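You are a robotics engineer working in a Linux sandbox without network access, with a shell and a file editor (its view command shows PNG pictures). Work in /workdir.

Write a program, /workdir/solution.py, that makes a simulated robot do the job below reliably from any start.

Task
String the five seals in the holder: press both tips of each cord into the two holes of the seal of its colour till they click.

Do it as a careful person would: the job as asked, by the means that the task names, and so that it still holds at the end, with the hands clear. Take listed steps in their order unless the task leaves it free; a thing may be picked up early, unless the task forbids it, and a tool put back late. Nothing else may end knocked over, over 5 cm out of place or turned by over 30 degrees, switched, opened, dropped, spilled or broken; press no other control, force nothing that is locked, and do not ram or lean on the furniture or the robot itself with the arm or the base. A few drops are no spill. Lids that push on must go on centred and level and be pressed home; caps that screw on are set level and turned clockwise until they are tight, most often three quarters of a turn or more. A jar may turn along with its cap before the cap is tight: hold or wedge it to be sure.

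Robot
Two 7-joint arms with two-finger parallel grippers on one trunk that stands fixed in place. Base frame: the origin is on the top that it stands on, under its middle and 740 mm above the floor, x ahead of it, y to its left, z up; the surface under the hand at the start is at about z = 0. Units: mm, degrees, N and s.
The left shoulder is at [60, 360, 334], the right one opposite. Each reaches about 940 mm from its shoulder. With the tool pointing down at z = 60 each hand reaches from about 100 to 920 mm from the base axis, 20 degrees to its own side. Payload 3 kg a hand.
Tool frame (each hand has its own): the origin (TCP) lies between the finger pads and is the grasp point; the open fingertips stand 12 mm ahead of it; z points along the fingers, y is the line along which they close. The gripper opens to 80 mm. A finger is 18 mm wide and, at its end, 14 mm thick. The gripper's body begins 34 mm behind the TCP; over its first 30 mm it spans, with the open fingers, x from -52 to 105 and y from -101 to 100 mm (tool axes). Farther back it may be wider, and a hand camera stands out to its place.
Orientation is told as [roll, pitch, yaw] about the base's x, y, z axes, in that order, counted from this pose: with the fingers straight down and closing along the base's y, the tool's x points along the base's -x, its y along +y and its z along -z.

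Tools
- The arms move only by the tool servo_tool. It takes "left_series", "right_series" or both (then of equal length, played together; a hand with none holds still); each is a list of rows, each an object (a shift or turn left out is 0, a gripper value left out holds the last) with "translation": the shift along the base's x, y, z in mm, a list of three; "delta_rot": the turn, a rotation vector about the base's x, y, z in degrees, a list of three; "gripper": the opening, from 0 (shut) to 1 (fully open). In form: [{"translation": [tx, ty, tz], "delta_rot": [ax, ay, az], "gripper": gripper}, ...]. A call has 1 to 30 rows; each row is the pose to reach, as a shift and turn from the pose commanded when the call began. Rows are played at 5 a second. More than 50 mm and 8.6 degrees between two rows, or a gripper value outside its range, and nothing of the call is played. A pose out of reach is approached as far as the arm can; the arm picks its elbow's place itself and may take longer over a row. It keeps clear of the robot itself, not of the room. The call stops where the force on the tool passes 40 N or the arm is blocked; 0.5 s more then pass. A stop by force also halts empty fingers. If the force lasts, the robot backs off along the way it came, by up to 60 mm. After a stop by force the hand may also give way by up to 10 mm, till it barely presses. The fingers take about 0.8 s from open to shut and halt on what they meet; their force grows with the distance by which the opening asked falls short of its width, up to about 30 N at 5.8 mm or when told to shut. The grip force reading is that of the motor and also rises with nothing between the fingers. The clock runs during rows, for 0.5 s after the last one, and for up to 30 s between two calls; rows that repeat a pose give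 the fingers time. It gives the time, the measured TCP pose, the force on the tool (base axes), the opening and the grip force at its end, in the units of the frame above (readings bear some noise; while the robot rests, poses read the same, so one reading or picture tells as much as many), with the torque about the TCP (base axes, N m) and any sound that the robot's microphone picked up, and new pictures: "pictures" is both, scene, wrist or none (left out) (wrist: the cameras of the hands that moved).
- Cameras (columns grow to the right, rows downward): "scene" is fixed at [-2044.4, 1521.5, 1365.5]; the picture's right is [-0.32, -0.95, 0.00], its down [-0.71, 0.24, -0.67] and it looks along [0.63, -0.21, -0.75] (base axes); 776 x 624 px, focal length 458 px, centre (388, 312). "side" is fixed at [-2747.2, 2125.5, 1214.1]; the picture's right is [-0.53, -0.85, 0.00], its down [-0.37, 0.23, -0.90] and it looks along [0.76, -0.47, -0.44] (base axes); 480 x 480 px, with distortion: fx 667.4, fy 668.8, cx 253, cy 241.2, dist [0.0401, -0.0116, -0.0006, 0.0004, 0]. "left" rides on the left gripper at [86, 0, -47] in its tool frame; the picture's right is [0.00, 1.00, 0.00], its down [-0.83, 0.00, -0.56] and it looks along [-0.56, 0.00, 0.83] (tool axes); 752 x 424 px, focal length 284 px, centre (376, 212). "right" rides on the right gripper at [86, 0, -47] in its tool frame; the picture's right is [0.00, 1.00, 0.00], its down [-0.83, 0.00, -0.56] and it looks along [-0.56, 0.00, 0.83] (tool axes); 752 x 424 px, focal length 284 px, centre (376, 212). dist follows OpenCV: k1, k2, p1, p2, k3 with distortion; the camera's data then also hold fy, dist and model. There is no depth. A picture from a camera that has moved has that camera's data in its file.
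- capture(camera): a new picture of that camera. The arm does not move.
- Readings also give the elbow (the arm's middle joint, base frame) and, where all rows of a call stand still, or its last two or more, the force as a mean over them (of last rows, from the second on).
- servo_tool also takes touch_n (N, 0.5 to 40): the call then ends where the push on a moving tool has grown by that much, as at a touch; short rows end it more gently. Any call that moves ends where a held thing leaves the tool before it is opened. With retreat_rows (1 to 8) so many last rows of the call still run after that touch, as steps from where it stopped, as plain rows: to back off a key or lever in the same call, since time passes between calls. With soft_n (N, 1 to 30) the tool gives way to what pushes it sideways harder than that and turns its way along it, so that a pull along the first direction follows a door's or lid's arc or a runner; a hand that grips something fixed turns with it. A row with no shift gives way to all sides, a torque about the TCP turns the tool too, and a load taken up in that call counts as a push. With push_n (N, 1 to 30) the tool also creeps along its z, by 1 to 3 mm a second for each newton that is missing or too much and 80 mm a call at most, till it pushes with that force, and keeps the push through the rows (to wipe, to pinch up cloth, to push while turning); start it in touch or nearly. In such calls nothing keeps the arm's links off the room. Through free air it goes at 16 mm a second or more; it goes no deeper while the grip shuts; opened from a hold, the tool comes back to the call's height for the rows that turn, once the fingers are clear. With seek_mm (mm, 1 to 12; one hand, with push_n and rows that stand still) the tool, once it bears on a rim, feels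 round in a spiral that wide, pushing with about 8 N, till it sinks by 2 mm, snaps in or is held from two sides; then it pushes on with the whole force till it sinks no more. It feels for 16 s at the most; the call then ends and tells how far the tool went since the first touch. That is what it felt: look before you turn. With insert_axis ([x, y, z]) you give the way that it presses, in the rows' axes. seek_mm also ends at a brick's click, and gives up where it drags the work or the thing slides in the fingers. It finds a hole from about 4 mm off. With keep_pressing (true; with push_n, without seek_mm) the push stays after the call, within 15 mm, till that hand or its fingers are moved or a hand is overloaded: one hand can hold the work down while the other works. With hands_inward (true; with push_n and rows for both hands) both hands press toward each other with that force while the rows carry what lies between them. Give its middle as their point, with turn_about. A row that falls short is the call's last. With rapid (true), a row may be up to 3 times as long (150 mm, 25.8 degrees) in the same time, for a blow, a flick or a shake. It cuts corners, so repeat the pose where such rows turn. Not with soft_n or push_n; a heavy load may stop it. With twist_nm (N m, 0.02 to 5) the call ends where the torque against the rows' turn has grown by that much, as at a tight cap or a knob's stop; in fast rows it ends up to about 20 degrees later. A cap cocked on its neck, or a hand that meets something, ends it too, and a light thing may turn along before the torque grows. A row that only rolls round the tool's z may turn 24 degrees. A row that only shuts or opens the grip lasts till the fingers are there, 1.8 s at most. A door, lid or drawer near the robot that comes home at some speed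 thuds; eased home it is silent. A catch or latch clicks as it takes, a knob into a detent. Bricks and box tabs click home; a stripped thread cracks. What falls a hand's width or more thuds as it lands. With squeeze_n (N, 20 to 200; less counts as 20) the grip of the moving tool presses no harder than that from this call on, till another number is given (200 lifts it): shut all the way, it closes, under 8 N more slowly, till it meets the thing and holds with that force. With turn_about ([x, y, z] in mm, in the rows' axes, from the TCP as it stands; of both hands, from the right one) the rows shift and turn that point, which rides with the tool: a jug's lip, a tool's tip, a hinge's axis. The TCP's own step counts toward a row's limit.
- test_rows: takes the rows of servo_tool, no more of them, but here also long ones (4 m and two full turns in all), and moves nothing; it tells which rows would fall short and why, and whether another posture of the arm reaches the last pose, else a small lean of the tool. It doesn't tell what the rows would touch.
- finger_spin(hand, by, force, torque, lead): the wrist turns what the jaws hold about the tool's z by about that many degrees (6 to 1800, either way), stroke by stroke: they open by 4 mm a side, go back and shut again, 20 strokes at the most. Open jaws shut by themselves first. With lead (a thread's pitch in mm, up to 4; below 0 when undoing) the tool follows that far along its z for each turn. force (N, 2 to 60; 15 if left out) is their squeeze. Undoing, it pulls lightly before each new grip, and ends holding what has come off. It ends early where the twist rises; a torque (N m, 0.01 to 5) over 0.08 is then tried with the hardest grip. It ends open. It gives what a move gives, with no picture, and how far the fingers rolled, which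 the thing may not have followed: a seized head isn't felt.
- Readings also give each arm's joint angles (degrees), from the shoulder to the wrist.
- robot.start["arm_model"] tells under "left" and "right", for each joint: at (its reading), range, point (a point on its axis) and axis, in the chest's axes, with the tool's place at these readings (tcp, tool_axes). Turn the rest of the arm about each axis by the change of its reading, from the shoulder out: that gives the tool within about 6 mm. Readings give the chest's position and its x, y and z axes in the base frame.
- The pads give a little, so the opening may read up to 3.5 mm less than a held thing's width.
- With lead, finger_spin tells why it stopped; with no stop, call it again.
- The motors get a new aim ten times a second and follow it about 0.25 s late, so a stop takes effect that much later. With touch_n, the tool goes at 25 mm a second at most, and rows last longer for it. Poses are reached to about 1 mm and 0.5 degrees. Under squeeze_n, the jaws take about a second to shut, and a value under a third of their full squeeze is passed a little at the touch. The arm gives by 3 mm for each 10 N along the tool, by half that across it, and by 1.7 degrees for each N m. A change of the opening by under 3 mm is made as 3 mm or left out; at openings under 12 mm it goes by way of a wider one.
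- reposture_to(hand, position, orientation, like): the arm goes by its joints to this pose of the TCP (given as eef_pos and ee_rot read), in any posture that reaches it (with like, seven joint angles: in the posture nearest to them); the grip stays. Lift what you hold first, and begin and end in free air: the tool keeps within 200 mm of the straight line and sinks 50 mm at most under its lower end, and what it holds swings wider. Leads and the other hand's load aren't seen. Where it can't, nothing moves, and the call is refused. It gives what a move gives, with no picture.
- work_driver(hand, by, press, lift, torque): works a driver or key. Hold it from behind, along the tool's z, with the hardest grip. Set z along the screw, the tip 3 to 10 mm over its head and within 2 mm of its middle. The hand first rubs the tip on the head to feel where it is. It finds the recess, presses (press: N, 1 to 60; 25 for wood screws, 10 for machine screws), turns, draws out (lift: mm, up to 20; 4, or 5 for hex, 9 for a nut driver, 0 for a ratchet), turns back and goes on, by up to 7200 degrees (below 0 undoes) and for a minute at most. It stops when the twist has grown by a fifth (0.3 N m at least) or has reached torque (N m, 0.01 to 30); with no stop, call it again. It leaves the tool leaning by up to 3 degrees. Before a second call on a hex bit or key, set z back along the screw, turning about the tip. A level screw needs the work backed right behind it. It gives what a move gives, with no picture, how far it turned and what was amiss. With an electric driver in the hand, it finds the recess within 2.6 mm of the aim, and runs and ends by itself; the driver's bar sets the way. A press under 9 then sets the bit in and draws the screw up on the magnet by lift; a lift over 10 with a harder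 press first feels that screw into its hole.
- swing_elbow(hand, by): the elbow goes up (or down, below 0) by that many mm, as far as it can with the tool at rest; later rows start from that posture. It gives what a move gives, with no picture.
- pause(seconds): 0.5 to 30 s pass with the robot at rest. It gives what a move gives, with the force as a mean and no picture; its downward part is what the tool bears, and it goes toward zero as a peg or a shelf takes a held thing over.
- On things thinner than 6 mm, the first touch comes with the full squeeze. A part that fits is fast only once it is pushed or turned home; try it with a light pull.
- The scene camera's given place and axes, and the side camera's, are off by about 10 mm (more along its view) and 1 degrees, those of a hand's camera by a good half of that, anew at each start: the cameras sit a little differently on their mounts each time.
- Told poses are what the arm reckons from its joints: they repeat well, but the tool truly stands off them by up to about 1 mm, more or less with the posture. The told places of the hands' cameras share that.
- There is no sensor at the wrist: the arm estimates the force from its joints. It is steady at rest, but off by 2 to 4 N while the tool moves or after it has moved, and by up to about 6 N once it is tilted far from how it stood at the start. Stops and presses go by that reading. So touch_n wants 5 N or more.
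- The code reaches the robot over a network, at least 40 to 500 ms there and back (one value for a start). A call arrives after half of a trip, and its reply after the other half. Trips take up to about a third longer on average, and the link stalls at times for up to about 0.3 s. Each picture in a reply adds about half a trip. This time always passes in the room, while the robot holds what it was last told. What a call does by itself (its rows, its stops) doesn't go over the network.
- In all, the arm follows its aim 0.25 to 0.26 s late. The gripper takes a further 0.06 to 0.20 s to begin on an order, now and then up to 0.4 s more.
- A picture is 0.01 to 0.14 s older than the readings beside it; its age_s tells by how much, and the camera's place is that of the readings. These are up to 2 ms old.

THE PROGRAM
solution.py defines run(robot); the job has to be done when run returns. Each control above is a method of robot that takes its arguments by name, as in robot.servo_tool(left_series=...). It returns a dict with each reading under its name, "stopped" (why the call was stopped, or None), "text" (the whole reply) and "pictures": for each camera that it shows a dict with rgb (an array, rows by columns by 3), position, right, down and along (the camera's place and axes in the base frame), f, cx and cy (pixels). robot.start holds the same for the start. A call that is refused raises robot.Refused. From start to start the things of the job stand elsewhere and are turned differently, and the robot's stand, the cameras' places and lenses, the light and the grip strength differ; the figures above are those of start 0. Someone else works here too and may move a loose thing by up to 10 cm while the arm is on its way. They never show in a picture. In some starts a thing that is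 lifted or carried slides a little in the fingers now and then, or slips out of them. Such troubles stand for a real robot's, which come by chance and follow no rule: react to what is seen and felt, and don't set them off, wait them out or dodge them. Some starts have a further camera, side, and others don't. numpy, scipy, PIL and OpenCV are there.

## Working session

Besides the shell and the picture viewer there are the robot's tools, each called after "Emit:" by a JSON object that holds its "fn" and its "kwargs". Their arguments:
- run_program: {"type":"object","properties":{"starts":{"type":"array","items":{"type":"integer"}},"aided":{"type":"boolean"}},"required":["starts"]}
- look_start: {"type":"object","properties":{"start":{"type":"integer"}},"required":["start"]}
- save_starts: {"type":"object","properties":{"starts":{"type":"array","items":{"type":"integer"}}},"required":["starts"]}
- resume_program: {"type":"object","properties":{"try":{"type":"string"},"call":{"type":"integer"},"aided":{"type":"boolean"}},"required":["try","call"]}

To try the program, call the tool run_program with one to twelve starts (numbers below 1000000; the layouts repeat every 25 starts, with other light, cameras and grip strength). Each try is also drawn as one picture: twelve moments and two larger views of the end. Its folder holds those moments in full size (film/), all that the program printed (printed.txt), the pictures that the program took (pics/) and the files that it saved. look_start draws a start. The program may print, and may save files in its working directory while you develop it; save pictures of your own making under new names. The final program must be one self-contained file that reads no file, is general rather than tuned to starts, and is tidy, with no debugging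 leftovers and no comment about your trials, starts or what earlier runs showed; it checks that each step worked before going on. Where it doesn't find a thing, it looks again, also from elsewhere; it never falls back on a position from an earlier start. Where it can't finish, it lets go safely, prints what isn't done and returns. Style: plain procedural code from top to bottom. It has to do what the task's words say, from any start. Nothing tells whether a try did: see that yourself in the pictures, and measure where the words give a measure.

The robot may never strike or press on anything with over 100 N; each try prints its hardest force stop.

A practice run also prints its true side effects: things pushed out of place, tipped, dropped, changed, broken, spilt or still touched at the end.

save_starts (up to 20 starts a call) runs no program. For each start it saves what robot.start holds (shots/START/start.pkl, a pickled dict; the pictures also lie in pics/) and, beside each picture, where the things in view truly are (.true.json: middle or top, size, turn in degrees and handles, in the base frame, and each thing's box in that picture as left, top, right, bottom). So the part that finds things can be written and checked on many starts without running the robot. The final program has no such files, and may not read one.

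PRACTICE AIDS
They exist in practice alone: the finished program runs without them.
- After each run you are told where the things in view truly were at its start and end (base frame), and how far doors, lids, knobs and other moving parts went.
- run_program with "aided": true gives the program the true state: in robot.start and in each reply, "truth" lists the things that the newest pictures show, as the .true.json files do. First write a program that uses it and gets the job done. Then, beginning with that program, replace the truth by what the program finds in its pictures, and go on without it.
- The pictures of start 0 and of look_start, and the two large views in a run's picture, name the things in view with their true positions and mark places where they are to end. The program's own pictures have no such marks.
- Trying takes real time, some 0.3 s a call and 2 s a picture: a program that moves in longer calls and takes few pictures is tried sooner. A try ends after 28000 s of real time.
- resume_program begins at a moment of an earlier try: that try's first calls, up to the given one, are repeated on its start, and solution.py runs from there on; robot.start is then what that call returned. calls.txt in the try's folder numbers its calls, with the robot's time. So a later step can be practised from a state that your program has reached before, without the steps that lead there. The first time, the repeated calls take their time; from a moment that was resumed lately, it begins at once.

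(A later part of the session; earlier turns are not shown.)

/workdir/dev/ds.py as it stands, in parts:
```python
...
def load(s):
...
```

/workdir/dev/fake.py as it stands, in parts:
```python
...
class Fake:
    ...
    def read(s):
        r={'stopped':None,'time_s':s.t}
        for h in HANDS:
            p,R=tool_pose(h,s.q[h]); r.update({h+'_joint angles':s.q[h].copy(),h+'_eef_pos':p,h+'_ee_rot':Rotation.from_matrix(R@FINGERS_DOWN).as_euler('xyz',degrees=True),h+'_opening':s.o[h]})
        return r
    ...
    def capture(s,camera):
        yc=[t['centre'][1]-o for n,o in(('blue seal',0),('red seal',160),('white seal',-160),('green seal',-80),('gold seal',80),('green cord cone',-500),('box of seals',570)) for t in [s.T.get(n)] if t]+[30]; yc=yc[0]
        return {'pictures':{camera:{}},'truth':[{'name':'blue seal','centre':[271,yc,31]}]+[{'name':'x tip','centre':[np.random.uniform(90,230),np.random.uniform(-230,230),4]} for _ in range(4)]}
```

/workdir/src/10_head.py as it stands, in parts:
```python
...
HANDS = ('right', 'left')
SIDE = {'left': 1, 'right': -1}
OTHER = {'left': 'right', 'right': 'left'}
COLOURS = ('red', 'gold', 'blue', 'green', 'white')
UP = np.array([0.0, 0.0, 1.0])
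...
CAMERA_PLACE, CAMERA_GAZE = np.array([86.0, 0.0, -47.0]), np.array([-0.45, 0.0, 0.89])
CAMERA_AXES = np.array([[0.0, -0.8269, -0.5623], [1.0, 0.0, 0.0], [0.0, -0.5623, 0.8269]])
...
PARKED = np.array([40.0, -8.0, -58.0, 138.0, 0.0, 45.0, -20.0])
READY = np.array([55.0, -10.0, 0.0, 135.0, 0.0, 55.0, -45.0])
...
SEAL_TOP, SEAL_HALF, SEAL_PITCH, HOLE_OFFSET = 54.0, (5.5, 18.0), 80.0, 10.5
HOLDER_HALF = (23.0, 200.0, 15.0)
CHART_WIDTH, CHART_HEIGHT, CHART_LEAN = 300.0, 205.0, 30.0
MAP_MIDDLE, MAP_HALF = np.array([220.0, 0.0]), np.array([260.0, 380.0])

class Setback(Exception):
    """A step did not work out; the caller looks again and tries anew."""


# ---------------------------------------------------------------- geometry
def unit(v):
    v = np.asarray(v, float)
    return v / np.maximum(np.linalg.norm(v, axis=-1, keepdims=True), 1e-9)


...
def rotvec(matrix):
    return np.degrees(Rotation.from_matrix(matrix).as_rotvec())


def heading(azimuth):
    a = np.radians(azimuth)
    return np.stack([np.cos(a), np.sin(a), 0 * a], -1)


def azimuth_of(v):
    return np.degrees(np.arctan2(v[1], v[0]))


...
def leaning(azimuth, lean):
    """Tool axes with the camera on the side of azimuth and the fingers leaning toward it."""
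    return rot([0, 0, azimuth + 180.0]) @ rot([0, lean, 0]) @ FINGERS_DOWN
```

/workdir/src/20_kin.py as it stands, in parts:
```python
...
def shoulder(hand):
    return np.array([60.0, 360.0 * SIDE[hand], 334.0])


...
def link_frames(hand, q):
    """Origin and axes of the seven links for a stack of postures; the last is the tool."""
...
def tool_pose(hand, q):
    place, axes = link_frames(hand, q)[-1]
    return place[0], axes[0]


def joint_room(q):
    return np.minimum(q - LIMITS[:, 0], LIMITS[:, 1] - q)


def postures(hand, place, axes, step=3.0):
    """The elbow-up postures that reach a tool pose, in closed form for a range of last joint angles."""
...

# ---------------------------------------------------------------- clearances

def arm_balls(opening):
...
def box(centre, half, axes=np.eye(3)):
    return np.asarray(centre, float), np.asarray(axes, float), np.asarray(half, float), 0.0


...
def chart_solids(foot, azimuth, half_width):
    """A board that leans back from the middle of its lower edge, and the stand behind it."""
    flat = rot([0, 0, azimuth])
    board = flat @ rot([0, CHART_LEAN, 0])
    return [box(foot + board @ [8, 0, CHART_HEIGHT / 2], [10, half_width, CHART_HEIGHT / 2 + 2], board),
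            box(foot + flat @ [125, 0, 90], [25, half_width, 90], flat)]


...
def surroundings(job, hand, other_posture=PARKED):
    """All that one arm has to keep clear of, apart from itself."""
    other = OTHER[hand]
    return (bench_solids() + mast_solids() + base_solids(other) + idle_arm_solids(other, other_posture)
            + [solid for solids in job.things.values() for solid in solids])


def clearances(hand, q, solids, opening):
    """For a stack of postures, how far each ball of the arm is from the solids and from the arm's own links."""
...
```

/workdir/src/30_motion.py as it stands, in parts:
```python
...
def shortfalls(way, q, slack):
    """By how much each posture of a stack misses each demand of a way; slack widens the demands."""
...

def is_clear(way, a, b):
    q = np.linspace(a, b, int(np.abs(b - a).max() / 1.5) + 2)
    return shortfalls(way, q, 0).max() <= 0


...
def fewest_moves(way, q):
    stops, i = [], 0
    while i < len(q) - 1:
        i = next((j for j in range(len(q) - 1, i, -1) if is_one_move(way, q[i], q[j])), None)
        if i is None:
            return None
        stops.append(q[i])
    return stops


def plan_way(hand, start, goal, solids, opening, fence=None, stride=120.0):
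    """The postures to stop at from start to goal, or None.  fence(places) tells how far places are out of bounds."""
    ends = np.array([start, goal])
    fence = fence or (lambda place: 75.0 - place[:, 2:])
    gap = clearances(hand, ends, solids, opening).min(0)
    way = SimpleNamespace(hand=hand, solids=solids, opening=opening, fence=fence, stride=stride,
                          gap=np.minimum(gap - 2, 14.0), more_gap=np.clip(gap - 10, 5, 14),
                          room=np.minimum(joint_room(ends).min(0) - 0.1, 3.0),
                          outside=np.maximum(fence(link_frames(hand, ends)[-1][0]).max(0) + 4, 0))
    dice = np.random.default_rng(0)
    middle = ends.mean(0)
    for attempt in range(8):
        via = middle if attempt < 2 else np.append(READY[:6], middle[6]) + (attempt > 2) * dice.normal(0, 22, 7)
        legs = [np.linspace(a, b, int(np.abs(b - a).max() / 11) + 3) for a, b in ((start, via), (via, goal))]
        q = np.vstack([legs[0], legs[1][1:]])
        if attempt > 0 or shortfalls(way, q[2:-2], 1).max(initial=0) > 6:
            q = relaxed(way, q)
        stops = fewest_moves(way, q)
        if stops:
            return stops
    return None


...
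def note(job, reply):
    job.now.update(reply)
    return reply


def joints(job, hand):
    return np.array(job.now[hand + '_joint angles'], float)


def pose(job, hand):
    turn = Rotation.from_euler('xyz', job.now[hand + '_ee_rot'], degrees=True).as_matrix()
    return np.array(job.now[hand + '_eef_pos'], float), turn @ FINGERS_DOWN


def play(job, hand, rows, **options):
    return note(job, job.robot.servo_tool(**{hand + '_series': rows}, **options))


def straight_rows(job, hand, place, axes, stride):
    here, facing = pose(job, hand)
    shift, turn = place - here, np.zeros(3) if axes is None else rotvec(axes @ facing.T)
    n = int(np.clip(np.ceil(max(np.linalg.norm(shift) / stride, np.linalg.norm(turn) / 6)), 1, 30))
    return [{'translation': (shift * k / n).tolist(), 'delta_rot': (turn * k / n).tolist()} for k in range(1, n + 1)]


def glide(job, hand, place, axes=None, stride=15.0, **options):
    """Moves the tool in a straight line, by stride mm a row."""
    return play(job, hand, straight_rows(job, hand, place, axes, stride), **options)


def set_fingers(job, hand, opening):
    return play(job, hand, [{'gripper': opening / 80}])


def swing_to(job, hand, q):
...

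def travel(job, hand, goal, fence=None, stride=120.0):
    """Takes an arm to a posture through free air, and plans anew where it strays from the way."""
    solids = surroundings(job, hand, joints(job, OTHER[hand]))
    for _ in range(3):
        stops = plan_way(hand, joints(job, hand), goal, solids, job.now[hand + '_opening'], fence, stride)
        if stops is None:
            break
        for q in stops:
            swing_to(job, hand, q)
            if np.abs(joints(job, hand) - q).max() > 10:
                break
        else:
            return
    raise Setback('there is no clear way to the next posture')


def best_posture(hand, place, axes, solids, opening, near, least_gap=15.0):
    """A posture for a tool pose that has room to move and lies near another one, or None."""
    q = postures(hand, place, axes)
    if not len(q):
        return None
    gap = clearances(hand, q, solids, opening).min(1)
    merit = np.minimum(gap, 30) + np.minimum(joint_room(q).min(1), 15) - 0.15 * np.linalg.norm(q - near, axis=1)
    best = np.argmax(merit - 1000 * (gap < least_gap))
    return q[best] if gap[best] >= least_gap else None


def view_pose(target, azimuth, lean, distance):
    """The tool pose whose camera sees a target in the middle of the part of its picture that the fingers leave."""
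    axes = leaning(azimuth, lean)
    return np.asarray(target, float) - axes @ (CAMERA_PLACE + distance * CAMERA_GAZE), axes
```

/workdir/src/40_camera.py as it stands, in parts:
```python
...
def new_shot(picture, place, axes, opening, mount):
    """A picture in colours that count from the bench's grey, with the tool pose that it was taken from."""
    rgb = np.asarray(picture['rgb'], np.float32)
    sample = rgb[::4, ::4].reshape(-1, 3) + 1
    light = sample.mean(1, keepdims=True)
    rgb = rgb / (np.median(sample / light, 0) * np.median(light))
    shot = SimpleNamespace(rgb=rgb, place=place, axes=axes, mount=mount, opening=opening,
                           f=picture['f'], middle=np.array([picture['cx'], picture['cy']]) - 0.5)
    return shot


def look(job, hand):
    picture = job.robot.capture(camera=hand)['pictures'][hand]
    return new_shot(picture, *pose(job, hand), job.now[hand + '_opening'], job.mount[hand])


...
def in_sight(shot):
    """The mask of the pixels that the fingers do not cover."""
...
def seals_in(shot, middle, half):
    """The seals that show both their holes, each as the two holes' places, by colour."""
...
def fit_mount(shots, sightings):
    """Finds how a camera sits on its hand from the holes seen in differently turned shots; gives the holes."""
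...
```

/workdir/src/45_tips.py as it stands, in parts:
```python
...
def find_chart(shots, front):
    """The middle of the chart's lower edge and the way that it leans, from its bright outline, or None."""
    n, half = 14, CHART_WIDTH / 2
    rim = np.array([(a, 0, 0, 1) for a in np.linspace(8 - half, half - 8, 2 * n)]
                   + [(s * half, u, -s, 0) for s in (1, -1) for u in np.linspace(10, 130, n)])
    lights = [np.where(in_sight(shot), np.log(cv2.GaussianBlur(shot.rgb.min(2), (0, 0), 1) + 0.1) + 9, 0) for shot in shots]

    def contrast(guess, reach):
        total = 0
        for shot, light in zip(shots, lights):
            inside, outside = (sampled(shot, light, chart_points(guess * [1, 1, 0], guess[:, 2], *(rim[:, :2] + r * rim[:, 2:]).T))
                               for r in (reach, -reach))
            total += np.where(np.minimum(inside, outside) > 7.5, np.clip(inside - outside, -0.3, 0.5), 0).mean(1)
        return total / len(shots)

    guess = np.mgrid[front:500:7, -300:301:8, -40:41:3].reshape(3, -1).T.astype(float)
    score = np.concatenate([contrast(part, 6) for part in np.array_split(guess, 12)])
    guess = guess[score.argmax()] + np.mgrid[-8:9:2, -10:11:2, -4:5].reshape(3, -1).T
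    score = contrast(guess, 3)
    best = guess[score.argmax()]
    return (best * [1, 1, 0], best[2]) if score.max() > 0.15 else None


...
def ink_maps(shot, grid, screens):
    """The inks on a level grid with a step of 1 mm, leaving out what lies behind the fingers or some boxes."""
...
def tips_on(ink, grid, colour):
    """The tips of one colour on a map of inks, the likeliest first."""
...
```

```bash
cd /workdir && python3 - <<'E'
s=open('src/45_tips.py').read()
s=s.replace("""    lights = [np.where(in_sight(shot), np.log(cv2.GaussianBlur(shot.rgb.min(2), (0, 0), 1) + 0.1) + 9, 0) for shot in shots]
""","""    lights = [in_sight(shot) * (9 + np.log(np.maximum(cv2.GaussianBlur(shot.rgb.min(2), (0, 0), 1), 1))) for shot in shots]
""").replace("> 7.5, np.clip(inside - outside, -0.3, 0.5)","> 8.9, np.clip(inside - outside, -0.3, 0.3)").replace("score.max() > 0.15","score.max() > 0.08")
s=s.replace("    best = guess[score.argmax()]\n","    best = guess[score.argmax()]; print('cs %.2f'%score.max(),end=' ')\n")
open('src/45_tips.py','w').write(s)
E
python3 /tmp/d.py | head -12 | cut -c1-90; sed -i "s/; print('cs %.2f'%score.max(),end=' ')//" src/45_tips.py
cat > /tmp/o.py <<'E'
exec(open('/workdir/dev/ds.py').read())
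for s in (108,113,110):
    S,T=load(s)
    for x in S:
        p,R=pose(SimpleNamespace(now=x['now']),x['hand']); c=x['pic']
        Q=Rotation.from_matrix(np.array([c['right'],c['down'],c['along']]).T@CAMERA_AXES.T).as_matrix(); P=np.array(c['position'])-Q@CAMERA_PLACE
        f,F=tool_pose(x['hand'],np.array(x['now'][x['hand']+'_joint angles']))
        print(s,x['name'],P-p,rotvec(Q@R.T),' fk',P-f,rotvec(Q@F.T))
E
python3 /tmp/o.py
```

```text
cs 0.14 104 chart (array([ 2.23, -0.23, -0.  ]), np.float64(0.0)) 0.9 0.2 5 0.6
cs 0.18 105 chart (array([ 1.71,  0.54, -0.  ]), np.float64(0.0)) 0.8 0.2 6 0.7
cs 0.21 106 chart (array([ 1.8 ,  1.05, -0.  ]), np.float64(0.0)) 0.9 0.2 4 0.4
cs 0.18 107 chart (array([ 0.97, -1.29,  0.  ]), np.float64(1.0)) 0.9 0.2 2 0.3
cs 0.18 108 chart (array([ 3.4 ,  6.26, -0.  ]), np.float64(1.0)) 0.8 0.2 5 0.6
cs 0.16 109 chart (array([1.33, 1.99, 0.  ]), np.float64(0.0)) 0.8 0.2 5 0.6
cs 0.13 110 chart (array([2.32, 0.08, 0.  ]), np.float64(-1.0)) 0.8 0.2 6 0.7
cs 0.17 111 chart (array([3.38, 1.3 , 0.  ]), np.float64(-1.0)) 0.8 0.2 6 0.7
cs 0.19 112 chart (array([ 2.23, -1.23, -0.  ]), np.float64(1.0)) 0.8 0.2 5 0.6
cs 0.15 113 chart (array([ 1.32, -3.08, -0.  ]), np.float64(-1.0)) 0.8 0.2 4 0.4
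cs 0.15 114 chart (array([ 4.46,  1.5 , -0.  ]), np.float64(-1.0)) 0.8 0.2 4 0.5
cs 0.17 121 chart (array([2.41, 2.42, 0.  ]), np.float64(0.0)) 0.8 MISS 0 ('red', array([3
108 v0 [-0.42 -0.37 -0.52] [ 0.08  0.16 -0.06]  fk [-0.55 -0.24 -0.44] [0.1  0.14 0.04]
108 v2 [-0.95 -0.16 -0.19] [-0.01  0.06  0.12]  fk [-1.02 -0.32 -0.34] [-0.01  0.1   0.11]
108 v1 [-0.65  0.36 -0.34] [ 0.03  0.04 -0.16]  fk [-0.43  0.37 -0.38] [ 0.04  0.05 -0.18]
108 v4 [-1.16  0.02 -0.67] [ 0.02  0.05 -0.06]  fk [-1.13 -0.16 -0.78] [ 0.03  0.08 -0.08]
108 v3 [-0.82  0.51 -0.19] [ 0.07  0.   -0.1 ]  fk [-1.59  1.   -0.41] [0.15 0.1  0.01]
108 c9 [-0.04  0.09 -0.45] [0.2  0.1  0.41]  fk [-0.23 -0.13 -0.27] [0.14 0.07 0.42]
108 d9 [-0.44 -0.29 -0.46] [-0.01  0.14  0.04]  fk [-0.81 -0.8  -0.54] [-0.08  0.18  0.08]
108 c7 [-0.12 -0.28 -0.28] [ 0.21  0.16 -0.07]  fk [-0.65 -0.24 -0.49] [0.13 0.22 0.01]
108 d7 [-0.68  0.59 -0.25] [-0.06  0.12  0.11]  fk [-0.54  0.2  -0.47] [-0.14  0.12  0.01]
113 v0 [ 1.78  0.58 -0.57] [ 0.25  0.29 -0.01]  fk [ 1.66  0.24 -0.68] [ 0.16  0.37 -0.02]
113 v2 [ 0.63 -0.17 -0.26] [ 0.07 -0.05  0.03]  fk [0.67 0.15 0.38] [ 0.09 -0.05  0.06]
113 v1 [ 1.69 -0.01  0.14] [-0.03 -0.12 -0.19]  fk [2.04 0.25 0.43] [ 0.03 -0.2  -0.14]
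113 v4 [ 1.05  0.22 -0.15] [-0.05 -0.08 -0.  ]  fk [ 1.28 -0.26 -0.1 ] [-0.02 -0.09 -0.02]
113 v3 [ 1.05  0.56 -0.41] [-0.06 -0.01 -0.08]  fk [ 1.32  0.49 -0.16] [-0.02 -0.03 -0.11]
113 c4 [ 1.48  0.33 -0.23] [-0.12 -0.03  0.09]  fk [ 1.02  0.3  -0.23] [-0.06 -0.02  0.21]
113 d4 [1.28 0.33 0.11] [ 0.1  -0.09 -0.04]  fk [1.88 0.47 0.38] [ 0.16 -0.09 -0.06]
110 v0 [0.93 1.48 0.21] [-0.11  0.09  0.06]  fk [0.7  1.05 0.37] [-0.17  0.    0.03]
110 v2 [0.11 0.99 0.61] [0.1  0.03 0.02]  fk [-0.06  0.83  0.55] [ 0.06  0.01 -0.01]
110 v1 [0.96 0.47 0.02] [-0.06  0.04 -0.  ]  fk [ 0.28  0.33 -0.06] [-0.01  0.05 -0.07]
110 v4 [0.29 0.47 0.37] [ 0.02 -0.02  0.05]  fk [0.61 0.7  0.35] [-0.04 -0.04  0.1 ]
110 v3 [0.21 0.5  0.24] [ 0.08 -0.02  0.02]  fk [-0.26  0.25  0.47] [-0.   -0.   -0.13]
110 c6 [ 0.42 -0.03  0.45] [-0.03 -0.05 -0.13]  fk [ 0.68 -0.05  0.56] [-0.03 -0.08 -0.1 ]
110 d6 [ 0.6   1.1  -0.01] [-0.09  0.03  0.1 ]  fk [0.25 1.14 0.12] [-0.09  0.04 -0.05]
110 c4 [0.28 0.32 0.27] [-0.04 -0.07 -0.01]  fk [ 0.45  0.5  -0.32] [-0.06 -0.02 -0.01]
110 d4 [0.39 0.4  0.18] [ 0.15 -0.07 -0.08]  fk [ 0.31 -0.04  0.53] [ 0.08 -0.08 -0.11]
```

```bash
cd /workdir; tail -22 runs/007_start3/solution.py | cut -c1-200; grep -v "^   T" runs/007_start3/printed.txt | cut -c1-130 | tail -22; grep -v "^   T\|^move" runs/008_start3/printed.txt | cut -c1-110 | awk 'NR%2==0' | tail -32
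```

```text
    S['robot'] = robot; note(robot.pause(seconds=0.5))
    t=time.time()
    go('left',[380,520,350],R0,np.array([-12.5, -35.8, -12.6, 149.3, -8.0, 66.1, -19.6]))
    h='right'
    move(h,[120,80,300],tool(-130,45,True))
    note(robot.pause(seconds=2))
    move(h,[120,80,245],tool(-130,45,True),step=10)
    az=-55; R=tool(az,45,True); u=rot([0,0,az])@[1,0,0]
    hole=np.array([271,-60.25,54]); tcp=hole-11.2*u+[0,0,23]
    move(h,tcp+[0,0,60],R,step=15)
    q=bestq(h,tcp,R); print(q,clearance(h,q,detail=True))
    go(h,tcp+[0,0,40],R,bestq(h,tcp+[0,0,40],R,near=q))
    r=snap(h,'i0'); tips(r,'green')
    move(h,tcp+[0,0,3],R,step=10,hold=2)
    r=snap(h,'i1'); tips(r,'green')
    for k in range(14):
        r=note(robot.servo_tool(right_series=[{'translation':[0,0,-1.5]}]*3))
        print(k,pose(h)[0]-tcp,r['right_wrist_force'],extra(r),r['stopped'])
        if r['right_wrist_force'][2]>28 or 'click' in r['text']: break
    print(r['text'])
    r=snap(h,'i2'); tips(r,'green')
    print(time.time()-t)
left_ee_rot: [0.1, 0.0, -0.1]
left_wrist_force: [-1.1, -1.2, 0.3]
left_mean force: [-1.09, -1.24, 0.29]
left_ft_torque: [0.34, -0.16, -0.01]
left_opening: 79.9
left_grasp_force: 0.1
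left_joint angles: [-12.4, -35.9, -12.5, 149.2, -8.1, 66.1, -19.5]
left_elbow: [-61.2, 351.9, 637.0]
right_eef_pos: [264.6, -51.6, 68.5]
right_ee_rot: [0.7, -45.7, -55.6]
right_wrist_force: [-2.8, -7.4, 35.0]
right_mean force: [-2.73, -7.34, 34.9]
right_ft_torque: [-0.24, -0.27, 0.14]
right_opening: 6.8
right_grasp_force: 38.8
right_joint angles: [11.7, 36.0, 57.6, 138.5, -64.8, 80.9, -184.2]
right_elbow: [263.0, -247.1, 563.9]
right joints allow a turn about the tool's z of: [310.0, -30.0]
chest position: [-0.3, -0.1, 334.1]
chest axes: [[1.0, 0.0, 0.0003], [0.0, 1.0, -0.0001], [-0.0003, 0.0001, 1.0]]
head pan, tilt: [17.8, 71.8]
65.83766555786133
(0, 0) [ 0.5 -0.3  2. ] [ 0.5 -0.2 -2.2] F [-2.6 -2.7 -0.1] [-0.9 -1.   3.8] {'time_s': 52.5} None 7
(0, -1) [-0.1 -1.   2. ] [ 0.1 -0.6 -2.2] F [-0.6  0.3 -2.1] [-1.4 -0.5  2.7] {'time_s': 61.0} None 28
(0, -2) [ 0.5 -1.7  2.3] [ 0.  -2.1 -2. ] F [-0.6 -0.7 -0.9] [-3.1  0.3  3.5] {'time_s': 69.5} None 49
(0, -3) [ 0.4 -2.7  2.1] [-0.1 -3.2 -0.2] F [-3.6  0.3 -1.5] [-3.  -2.7 -1.7] {'time_s': 77.5, 'stops so far':
(0, -4) [ 0.2 -4.1  5.9] [-0.  -4.1  0.2] F [-1.9  0.2 -0.5] [-2.  -0.2  0.9] {'time_s': 86.0, 'stops so far':
(-1, 0) [-1.1  0.1  6.1] [-1.4  0.3  0.6] F [-2.2 -1.1 -0.3] [-3.7 -1.1 -2.1] {'time_s': 94.5, 'stops so far':
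(-2, 0) [-2.2  0.2  6. ] [-2.3  0.4  0.7] F [-1.2 -1.7 -0.9] [-2.6 -1.2 -0.8] {'time_s': 103.0, 'stops so far'
(-3, 0) [-3.3  0.4  6.3] [-3.3  0.3  0.8] F [-0.7  1.6 -0.9] [-3.6 -1.8 -0.5] {'time_s': 111.6, 'stops so far'
(-4, 0) [-4.6  0.1  6.2] [-4.   0.3  0.5] F [-3.2 -2.5 -1.4] [-3.9  1.9 -1.7] {'time_s': 120.1, 'stops so far'
279.0847170352936
```

```bash
cd /workdir && python3 - <<'E'
s=open('src/20_kin.py').read()
s=s.replace('''# ---------------------------------------------------------------- clearances
''','''def shifted(hand, q, shift):
    """The postures that a stack of postures ends in when the tool is shifted without turning."""
    start, facing = link_frames(hand, q)[-1]
    for share in (0.25, 0.5, 0.75, 1, 1):
        frames = link_frames(hand, q)
        place, axes = frames[-1]
        spins = np.stack([a[:, :, 1] if k % 2 else -SIDE[hand] * a[:, :, 2] for k, (_, a) in enumerate(frames)], 1)
        levers = place[:, None] - np.stack([frames[k][0] for k in (0, 0, 0, 3, 4, 4, 6)], 1)
        effect = np.dstack([np.cross(spins, levers), 200 * spins])
        error = np.hstack([start + share * shift - place, 100 * np.cross(axes, facing, axis=1).sum(2)])
        pull = np.linalg.solve(effect.transpose(0, 2, 1) @ effect + 25 * np.eye(6), error[..., None])
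        q = q + np.degrees(effect @ pull)[..., 0]
    return q


# ---------------------------------------------------------------- clearances
''')
open('src/20_kin.py','w').write(s)

s=open('src/30_motion.py').read()
i=s.index('def plan_way'); j=s.index("    dice = ")
s=s[:i]+'''def new_way(hand, ends, solids, opening, fence, stride):
    """The demands on a way between two postures.  fence(places) tells how far places are out of bounds."""
    gap = clearances(hand, ends, solids, opening).min(0)
    return SimpleNamespace(hand=hand, solids=solids, opening=opening, fence=fence, stride=stride,
                           gap=np.minimum(gap - 2, 14.0), more_gap=np.clip(gap - 10, 5, 14),
                           room=np.minimum(joint_room(ends).min(0) - 0.1, 3.0),
                           outside=np.maximum(fence(link_frames(hand, ends)[-1][0]).max(0) + 4, 0))


def plan_way(way, start, goal):
    """The postures to stop at from start to goal."""
'''+s[j:]
s=s.replace("middle = ends.mean(0)","middle = (start + goal) / 2").replace("""            return stops
    return None

""","""            return stops
    raise Setback('there is no clear way to the next posture')

""")
i=s.index('def travel'); j=s.index("def best_posture")
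s=s[:i]+'''def off_the_bench(place):
    return 75.0 - place[:, 2:]


def travel(job, hand, goal, fence=off_the_bench, stride=120.0):
    """Takes an arm to a posture through free air, and plans anew where it strays from the way."""
    solids = surroundings(job, hand, joints(job, OTHER[hand]))
    stops = []
    for _ in range(25):
        q = joints(job, hand)
        way = new_way(hand, np.array([q, goal]), solids, job.now[hand + '_opening'], fence, stride)
        if not stops or not is_clear(way, q, stops[0], 3):
            stops = plan_way(way, q, goal)
        swing_to(job, hand, stops.pop(0))
        if not stops:
            return
    raise Setback('the arm does not keep to its way')


'''+s[j:]
s=s.replace("def is_clear(way, a, b):","def is_clear(way, a, b, grace=0):").replace("return shortfalls(way, q, 0).max() <= 0","return shortfalls(way, q, 0).max() <= grace")
s=s.replace('''def set_fingers''','''def glide_freely(job, hand, place, axes=None, stride=12.0):
    reply = glide(job, hand, place, axes, stride)
    if reply['stopped'] or np.linalg.norm(pose(job, hand)[0] - place) > 4:
        raise Setback('the hand fell short of its aim')


def set_fingers''')
s=s.replace("def straight_rows(job, hand, place, axes, stride):\n","""def glide(job, hand, place, axes=None, stride=12.0, **options):
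    \"\"\"Moves the tool in a straight line, by stride mm a row.\"\"\"
""")
i=s.index("    return [{'translation'"); j=s.index("def glide_freely")
s=s[:i]+"""    rows = [{'translation': (shift * k / n).tolist(), 'delta_rot': (turn * k / n).tolist()} for k in range(1, n + 1)]
    return play(job, hand, rows, **options)


"""+s[j:]
s+='''def reach(job, hand, place, axes, opening, lift, least_gap=4.0):
    """How an arm best hovers at lift from a tool pose so that it can glide there, or None."""
    solids = surroundings(job, hand)
    high = postures(hand, place + lift, axes)
    if not len(high):
        return None
    low = shifted(hand, high, -lift)
    gap = np.minimum(clearances(hand, high, solids, opening) - 3, clearances(hand, low, solids, opening))[:, :-4]
    room = np.minimum(joint_room(high), joint_room(low)).min(1)
    merit = (np.minimum(gap.min(1), 15) + 0.5 * np.minimum(gap[:, :15].min(1), 40) + np.minimum(room, 15)
             - 0.04 * np.linalg.norm(high - READY, axis=1) - 1000 * ((gap.min(1) < least_gap) | (room < 4)))
    best = merit.argmax()
    if merit[best] < -500:
        return None
    return SimpleNamespace(hand=hand, place=place, axes=axes, opening=opening, lift=lift, hover=high[best], merit=merit[best])


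'''
open('src/30_motion.py','w').write(s)

s=open('src/40_camera.py').read()
s=s.replace("""    picture = job.robot.capture(camera=hand)['pictures'][hand]
""","""    note(job, job.robot.pause(seconds=0.5))
    picture = job.robot.capture(camera=hand)['pictures'][hand]
""")
s=s.replace("""    shot = SimpleNamespace(rgb=rgb, place=place, axes=axes, mount=mount, opening=opening,
                           f=picture['f'], middle=np.array([picture['cx'], picture['cy']]) - 0.5)
    return shot
""","""    return SimpleNamespace(rgb=rgb, place=place, axes=axes, mount=mount, opening=opening,
                           f=picture['f'], middle=np.array([picture['cx'], picture['cy']]) - 0.5)
""")
open('src/40_camera.py','w').write(s)
s=open('src/10_head.py').read()
s=s.replace("\n\n\nclass Setback","""

# How the work is done.
NARROW, WIDE = 15.0, 28.0
GRIP_LEAN, GRIP_BEHIND = 45.0, 9.4
PICK_LIFT = 45.0 * UP


class Setback""")
open('src/10_head.py','w').write(s)
E
cat > src/50_survey.py <<'E'
# ---------------------------------------------------------------- finding the things

def look_from(job, hand, target, azimuth, lean, distance):
    """A shot of a target from about the given side, or None where the arm cannot get there."""
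    for less_lean, farther in ((0, 0), (8, 20), (16, 50)):
        place, axes = view_pose(target, azimuth, lean - less_lean, distance + farther)
        q = best_posture(hand, place, axes, surroundings(job, hand), job.now[hand + '_opening'], joints(job, hand))
        if q is not None:
            try:
                travel(job, hand, q)
                return look(job, hand)
            except Setback as setback:
                log('view failed', setback)  #D
                continue
    return None


def park(job, hand):
    if np.linalg.norm(pose(job, hand)[0] - tool_pose(hand, PARKED)[0]) > 20:
        travel(job, hand, PARKED)


def take_turn(job, hand):
    """The arms work one at a time, as the room between them is small."""
    park(job, OTHER[hand])
    job.hand = hand


def place_holder(job):
    """Sets the holder's line and solids from the seals found so far."""
    middles = np.array(sorted((holes.mean(0) for holes in job.holes.values()), key=lambda middle: middle[1]))
    job.along = unit((middles[-1] - middles[0]) * [1, 1, 0])
    job.back = np.cross(job.along, UP)
    job.holder = (middles[0] + middles[-1]) / 2 * [1, 1, 0]
    job.frame = np.stack([job.back, job.along, UP], 1)
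    unknown = max(2 * SEAL_PITCH - np.linalg.norm(middles[-1] - middles[0]) / 2, 0)
    length = HOLDER_HALF[1] + unknown
    pockets = [middles[0] + k * SEAL_PITCH * job.along for k in range(-4, 5)]
    job.things['holder'] = [box(job.holder + HOLDER_HALF[2] * UP, [HOLDER_HALF[0], length, HOLDER_HALF[2]], job.frame)]
    job.things['seals'] = [box(pocket - 12 * UP, [SEAL_HALF[0] + 1.5, SEAL_HALF[1] + 1.5, 12], job.frame)
                           for pocket in pockets if abs((pocket - job.holder) @ job.along) < length]


def calibrate(job, hand):
    """Looks at the seals from several sides to learn where they are and how this hand's camera sits."""
    take_turn(job, hand)
    set_fingers(job, hand, NARROW)
    shots, sightings, target = [], [], np.append(MAP_MIDDLE, 0)
    for azimuth, lean, distance, beyond in CALIBRATION_VIEWS:
        shot = look_from(job, hand, target + [beyond, 0, 0], -SIDE[hand] * azimuth, lean, distance)
        seen = seals_in(shot, target, (50 if shots else 140, 380)) if shot else {}
        if len(seen) >= 2:
            shots.append(shot)
            sightings.append(seen)
            target = np.median([holes.mean(0) for holes in sightings[0].values()], 0) * [1, 0.5, 0.5]
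        if len(shots) >= 4:
            holes, error = fit_mount(shots, sightings)
            log('mount', hand, job.mount[hand], np.sort(error)[[len(error) // 2, -1]], [len(s) for s in sightings])  #D
            if np.percentile(error, 80) < 1.5:
                job.holes.update(holes)
                place_holder(job)
                return shots
    raise Setback('the seals were not found')


def place_chart(job, shots):
    chart = find_chart(shots, job.holder[0] + HOLDER_HALF[0])
    log('chart', chart)  #D
    if chart:
        job.things['chart'] = chart_solids(chart[0] - 4 * heading(chart[1]), chart[1], CHART_WIDTH / 2 + 8)
        job.board = job.things['chart'][:1]


def screens(job):
    """Boxes round the bright or coloured things that could be mistaken for cords."""
    feet = [box(shoulder(hand) * [1, 1, 0] + [-40, 0, 15], [112, 92, 15]) for hand in HANDS]
    standing = [box(job.holes[colour][k] + 10 * UP, [5, 5, 11]) for colour in job.holes for k in job.filled[colour]]
    return job.things['seals'] + job.board + feet + standing


def tips_in(job, shot, colours, grid):
    ink = ink_maps(shot, grid, screens(job))
    return {colour: tips_on(ink, grid, colour) for colour in colours}, ink


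def survey(job, colours):
    """Maps the cords and their loose tips from above, and from more sides while a tip of some colours is missing."""
    job.tips = {colour: [] for colour in COLOURS}
    for number, (ahead, aside, azimuth, lean, distance) in enumerate(SURVEY_VIEWS):
        target = np.array([job.holder[0] + ahead, aside, 0])
        shot = look_from(job, job.hand, target, -SIDE[job.hand] * azimuth, lean, distance)
        if shot is None:
            continue
        found, ink = tips_in(job, shot, COLOURS, job.grid)
        if number == 0 or job.ink is None:
            job.ink = ink
        for colour, holes in seals_in(shot, job.holder, (40, 380)).items():
            job.holes.setdefault(colour, holes)
        for colour, tips in job.tips.items():
            for tip in found[colour]:
                is_new = all(np.linalg.norm(tip.centre - known.centre) > 7 + 12 * number for known in tips)
                if tip.score > 1.15 and is_new and len(tips) + len(job.filled[colour]) < 2:
                    tips.append(tip)
        if all(len(job.tips[colour]) + len(job.filled[colour]) == 2 for colour in colours):
            break
    log('survey', number, {c: [(*t.centre[:2].round().tolist(), round(azimuth_of(t.way))) for t in job.tips[c]] for c in colours})  #D


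E
python3 - <<'E'
s=open('/workdir/src/10_head.py').read()
s=s.replace("\n\n\nclass Setback","""
CALIBRATION_VIEWS = [(180, 34, 350, 0), (100, 20, 210, -30), (-170, 0, 220, 60), (-90, 42, 210, -30),
                     (-130, 25, 260, 0), (135, 25, 260, 0), (180, 20, 300, 0)]
SURVEY_VIEWS = [(-70, 0, 180, 34, 340), (30, 0, 180, 40, 330), (-100, -130, -150, 30, 240), (-100, 130, 150, 30, 240)]


class Setback""")
open('/workdir/src/10_head.py','w').write(s)
E
cat > /tmp/r.py <<'E'
exec(open('/workdir/dev/ds.py').read())
def mkjob(yc):
    job=SimpleNamespace(things={'chart':chart_solids(np.array([330,0,0]),0,300)},holes={c:np.array([[271,yc+160-80*k-10.5,54],[271,yc+160-80*k+10.5,54]]) for k,c in enumerate(COLOURS)})
    place_holder(job); return job
job=mkjob(0); job.things['holder']=[box([271,0,15],[23,280,15])]; job.things['seals']=[box([271,0,42],[7,260,12])]
t=time.time()
ys=range(-240,241,40)
print('45deg pick, right arm; y=',*['%4d'%y for y in ys])
for x in (95,115,135):
  for az in (120,150,180,210,240):
    row=[]
    for y in ys:
        R=leaning(az,45); r=reach(job,'right',np.array([x,y,15.4])-9.4*heading(az),R,15,PICK_LIFT); row.append('%4d'%r.merit if r else '   .')
    print('x %3d az %3d             '%(x,az),*row)
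print('press')
job.things['seals']=[]
for az in (112,118,125,132,140,148,212,220,228,235,242,248):
    row=[]
    for y in ys:
        job.things['seals']=[box([271,y+80*k-10.5*np.sign(az-180)*-1,42],[7,19.5,12]) for k in (-2,-1,1,2)]
        R=leaning(az,-45); r=reach(job,'right',np.array([271,y,69.])+11.3*heading(az),R,15,np.array([-15,0,65.])); row.append('%4d'%r.merit if r else '   .')
    print('      az %3d             '%(az),*row)
print(time.time()-t)
E
python3 /tmp/r.py
```

```text
45deg pick, right arm; y= -240 -200 -160 -120  -80  -40    0   40   80  120  160  200  240
x  95 az 120                 .    .    .    .   34    .    .    .    .    .    .   40    .
x  95 az 150                 .    .    .   24   32    .    .   39    .    .   41   41    .
x  95 az 180                 .    .   32   37   42   35    .   35   42   42   41    .    .
x  95 az 210                 .   33   39    .    .   41    .    .   42   42    .    .    .
x  95 az 240                 .   37    .    .    .    .    .    .   42    .    .    .    .
x 115 az 120                 .    .    .   26   37   38   40    .    .    .    .   40   34
x 115 az 150                 .    .    .    3   35   40   41   41   41   41   41   41   37
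x 115 az 180                 .    .   34   39   42   42   42   42   42   42   41    .    .
x 115 az 210                27   35   41   43   43   43   42   42   42   42    .    .    .
x 115 az 240                25   38   43    .    .    .   43   43   42   37    .    .    .
x 135 az 120                 .    .    .   28   33   34   36    .    .    .   35   35   35
x 135 az 150                 .    .    .   32   37   41   41   41   41   41   41   41   41
x 135 az 180                 .   29   34   38   39   39   39   39   39   39   39   38    .
x 135 az 210                32   37   43   43   43   43   42   42   42   42   35    .    .
x 135 az 240                29   35   39    .    .    .   38   38   38   37    .    .    .
press
      az 112                23   28   31   32   32   33   33   33   32   32   31    .    .
      az 118                22   36   40   41   41   42   42   42   42   41    .    .    .
      az 125                 .   35   36   42   42   42   42   42   42   40    .    .    .
      az 132                 .   32   34   41   42   42   42   42   42   39    .    .    .
      az 140                 .    .   34   34   41   41   41   41   41   32    .    .    .
      az 148                 .    .   31   31   39   39   39   36   36   29    .    .    .
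      az 212                 .    .    .    .   32   40   40   40   40   33   31   31   32
      az 220                 .    .    .    .   30   37   36   36   40   40   40   37   38
      az 228                 .    .    .    .    .    .   32   38   40   40   40   41   40
      az 235                 .    .    .    .    .    .   31   35   39   40   40   40   41
      az 242                 .    .    .    .    .    .    .   33   36   39   39   40   40
      az 248                 .    .    .    .   22   23   23   24   27   29   30   30   30
1.6457643508911133
```

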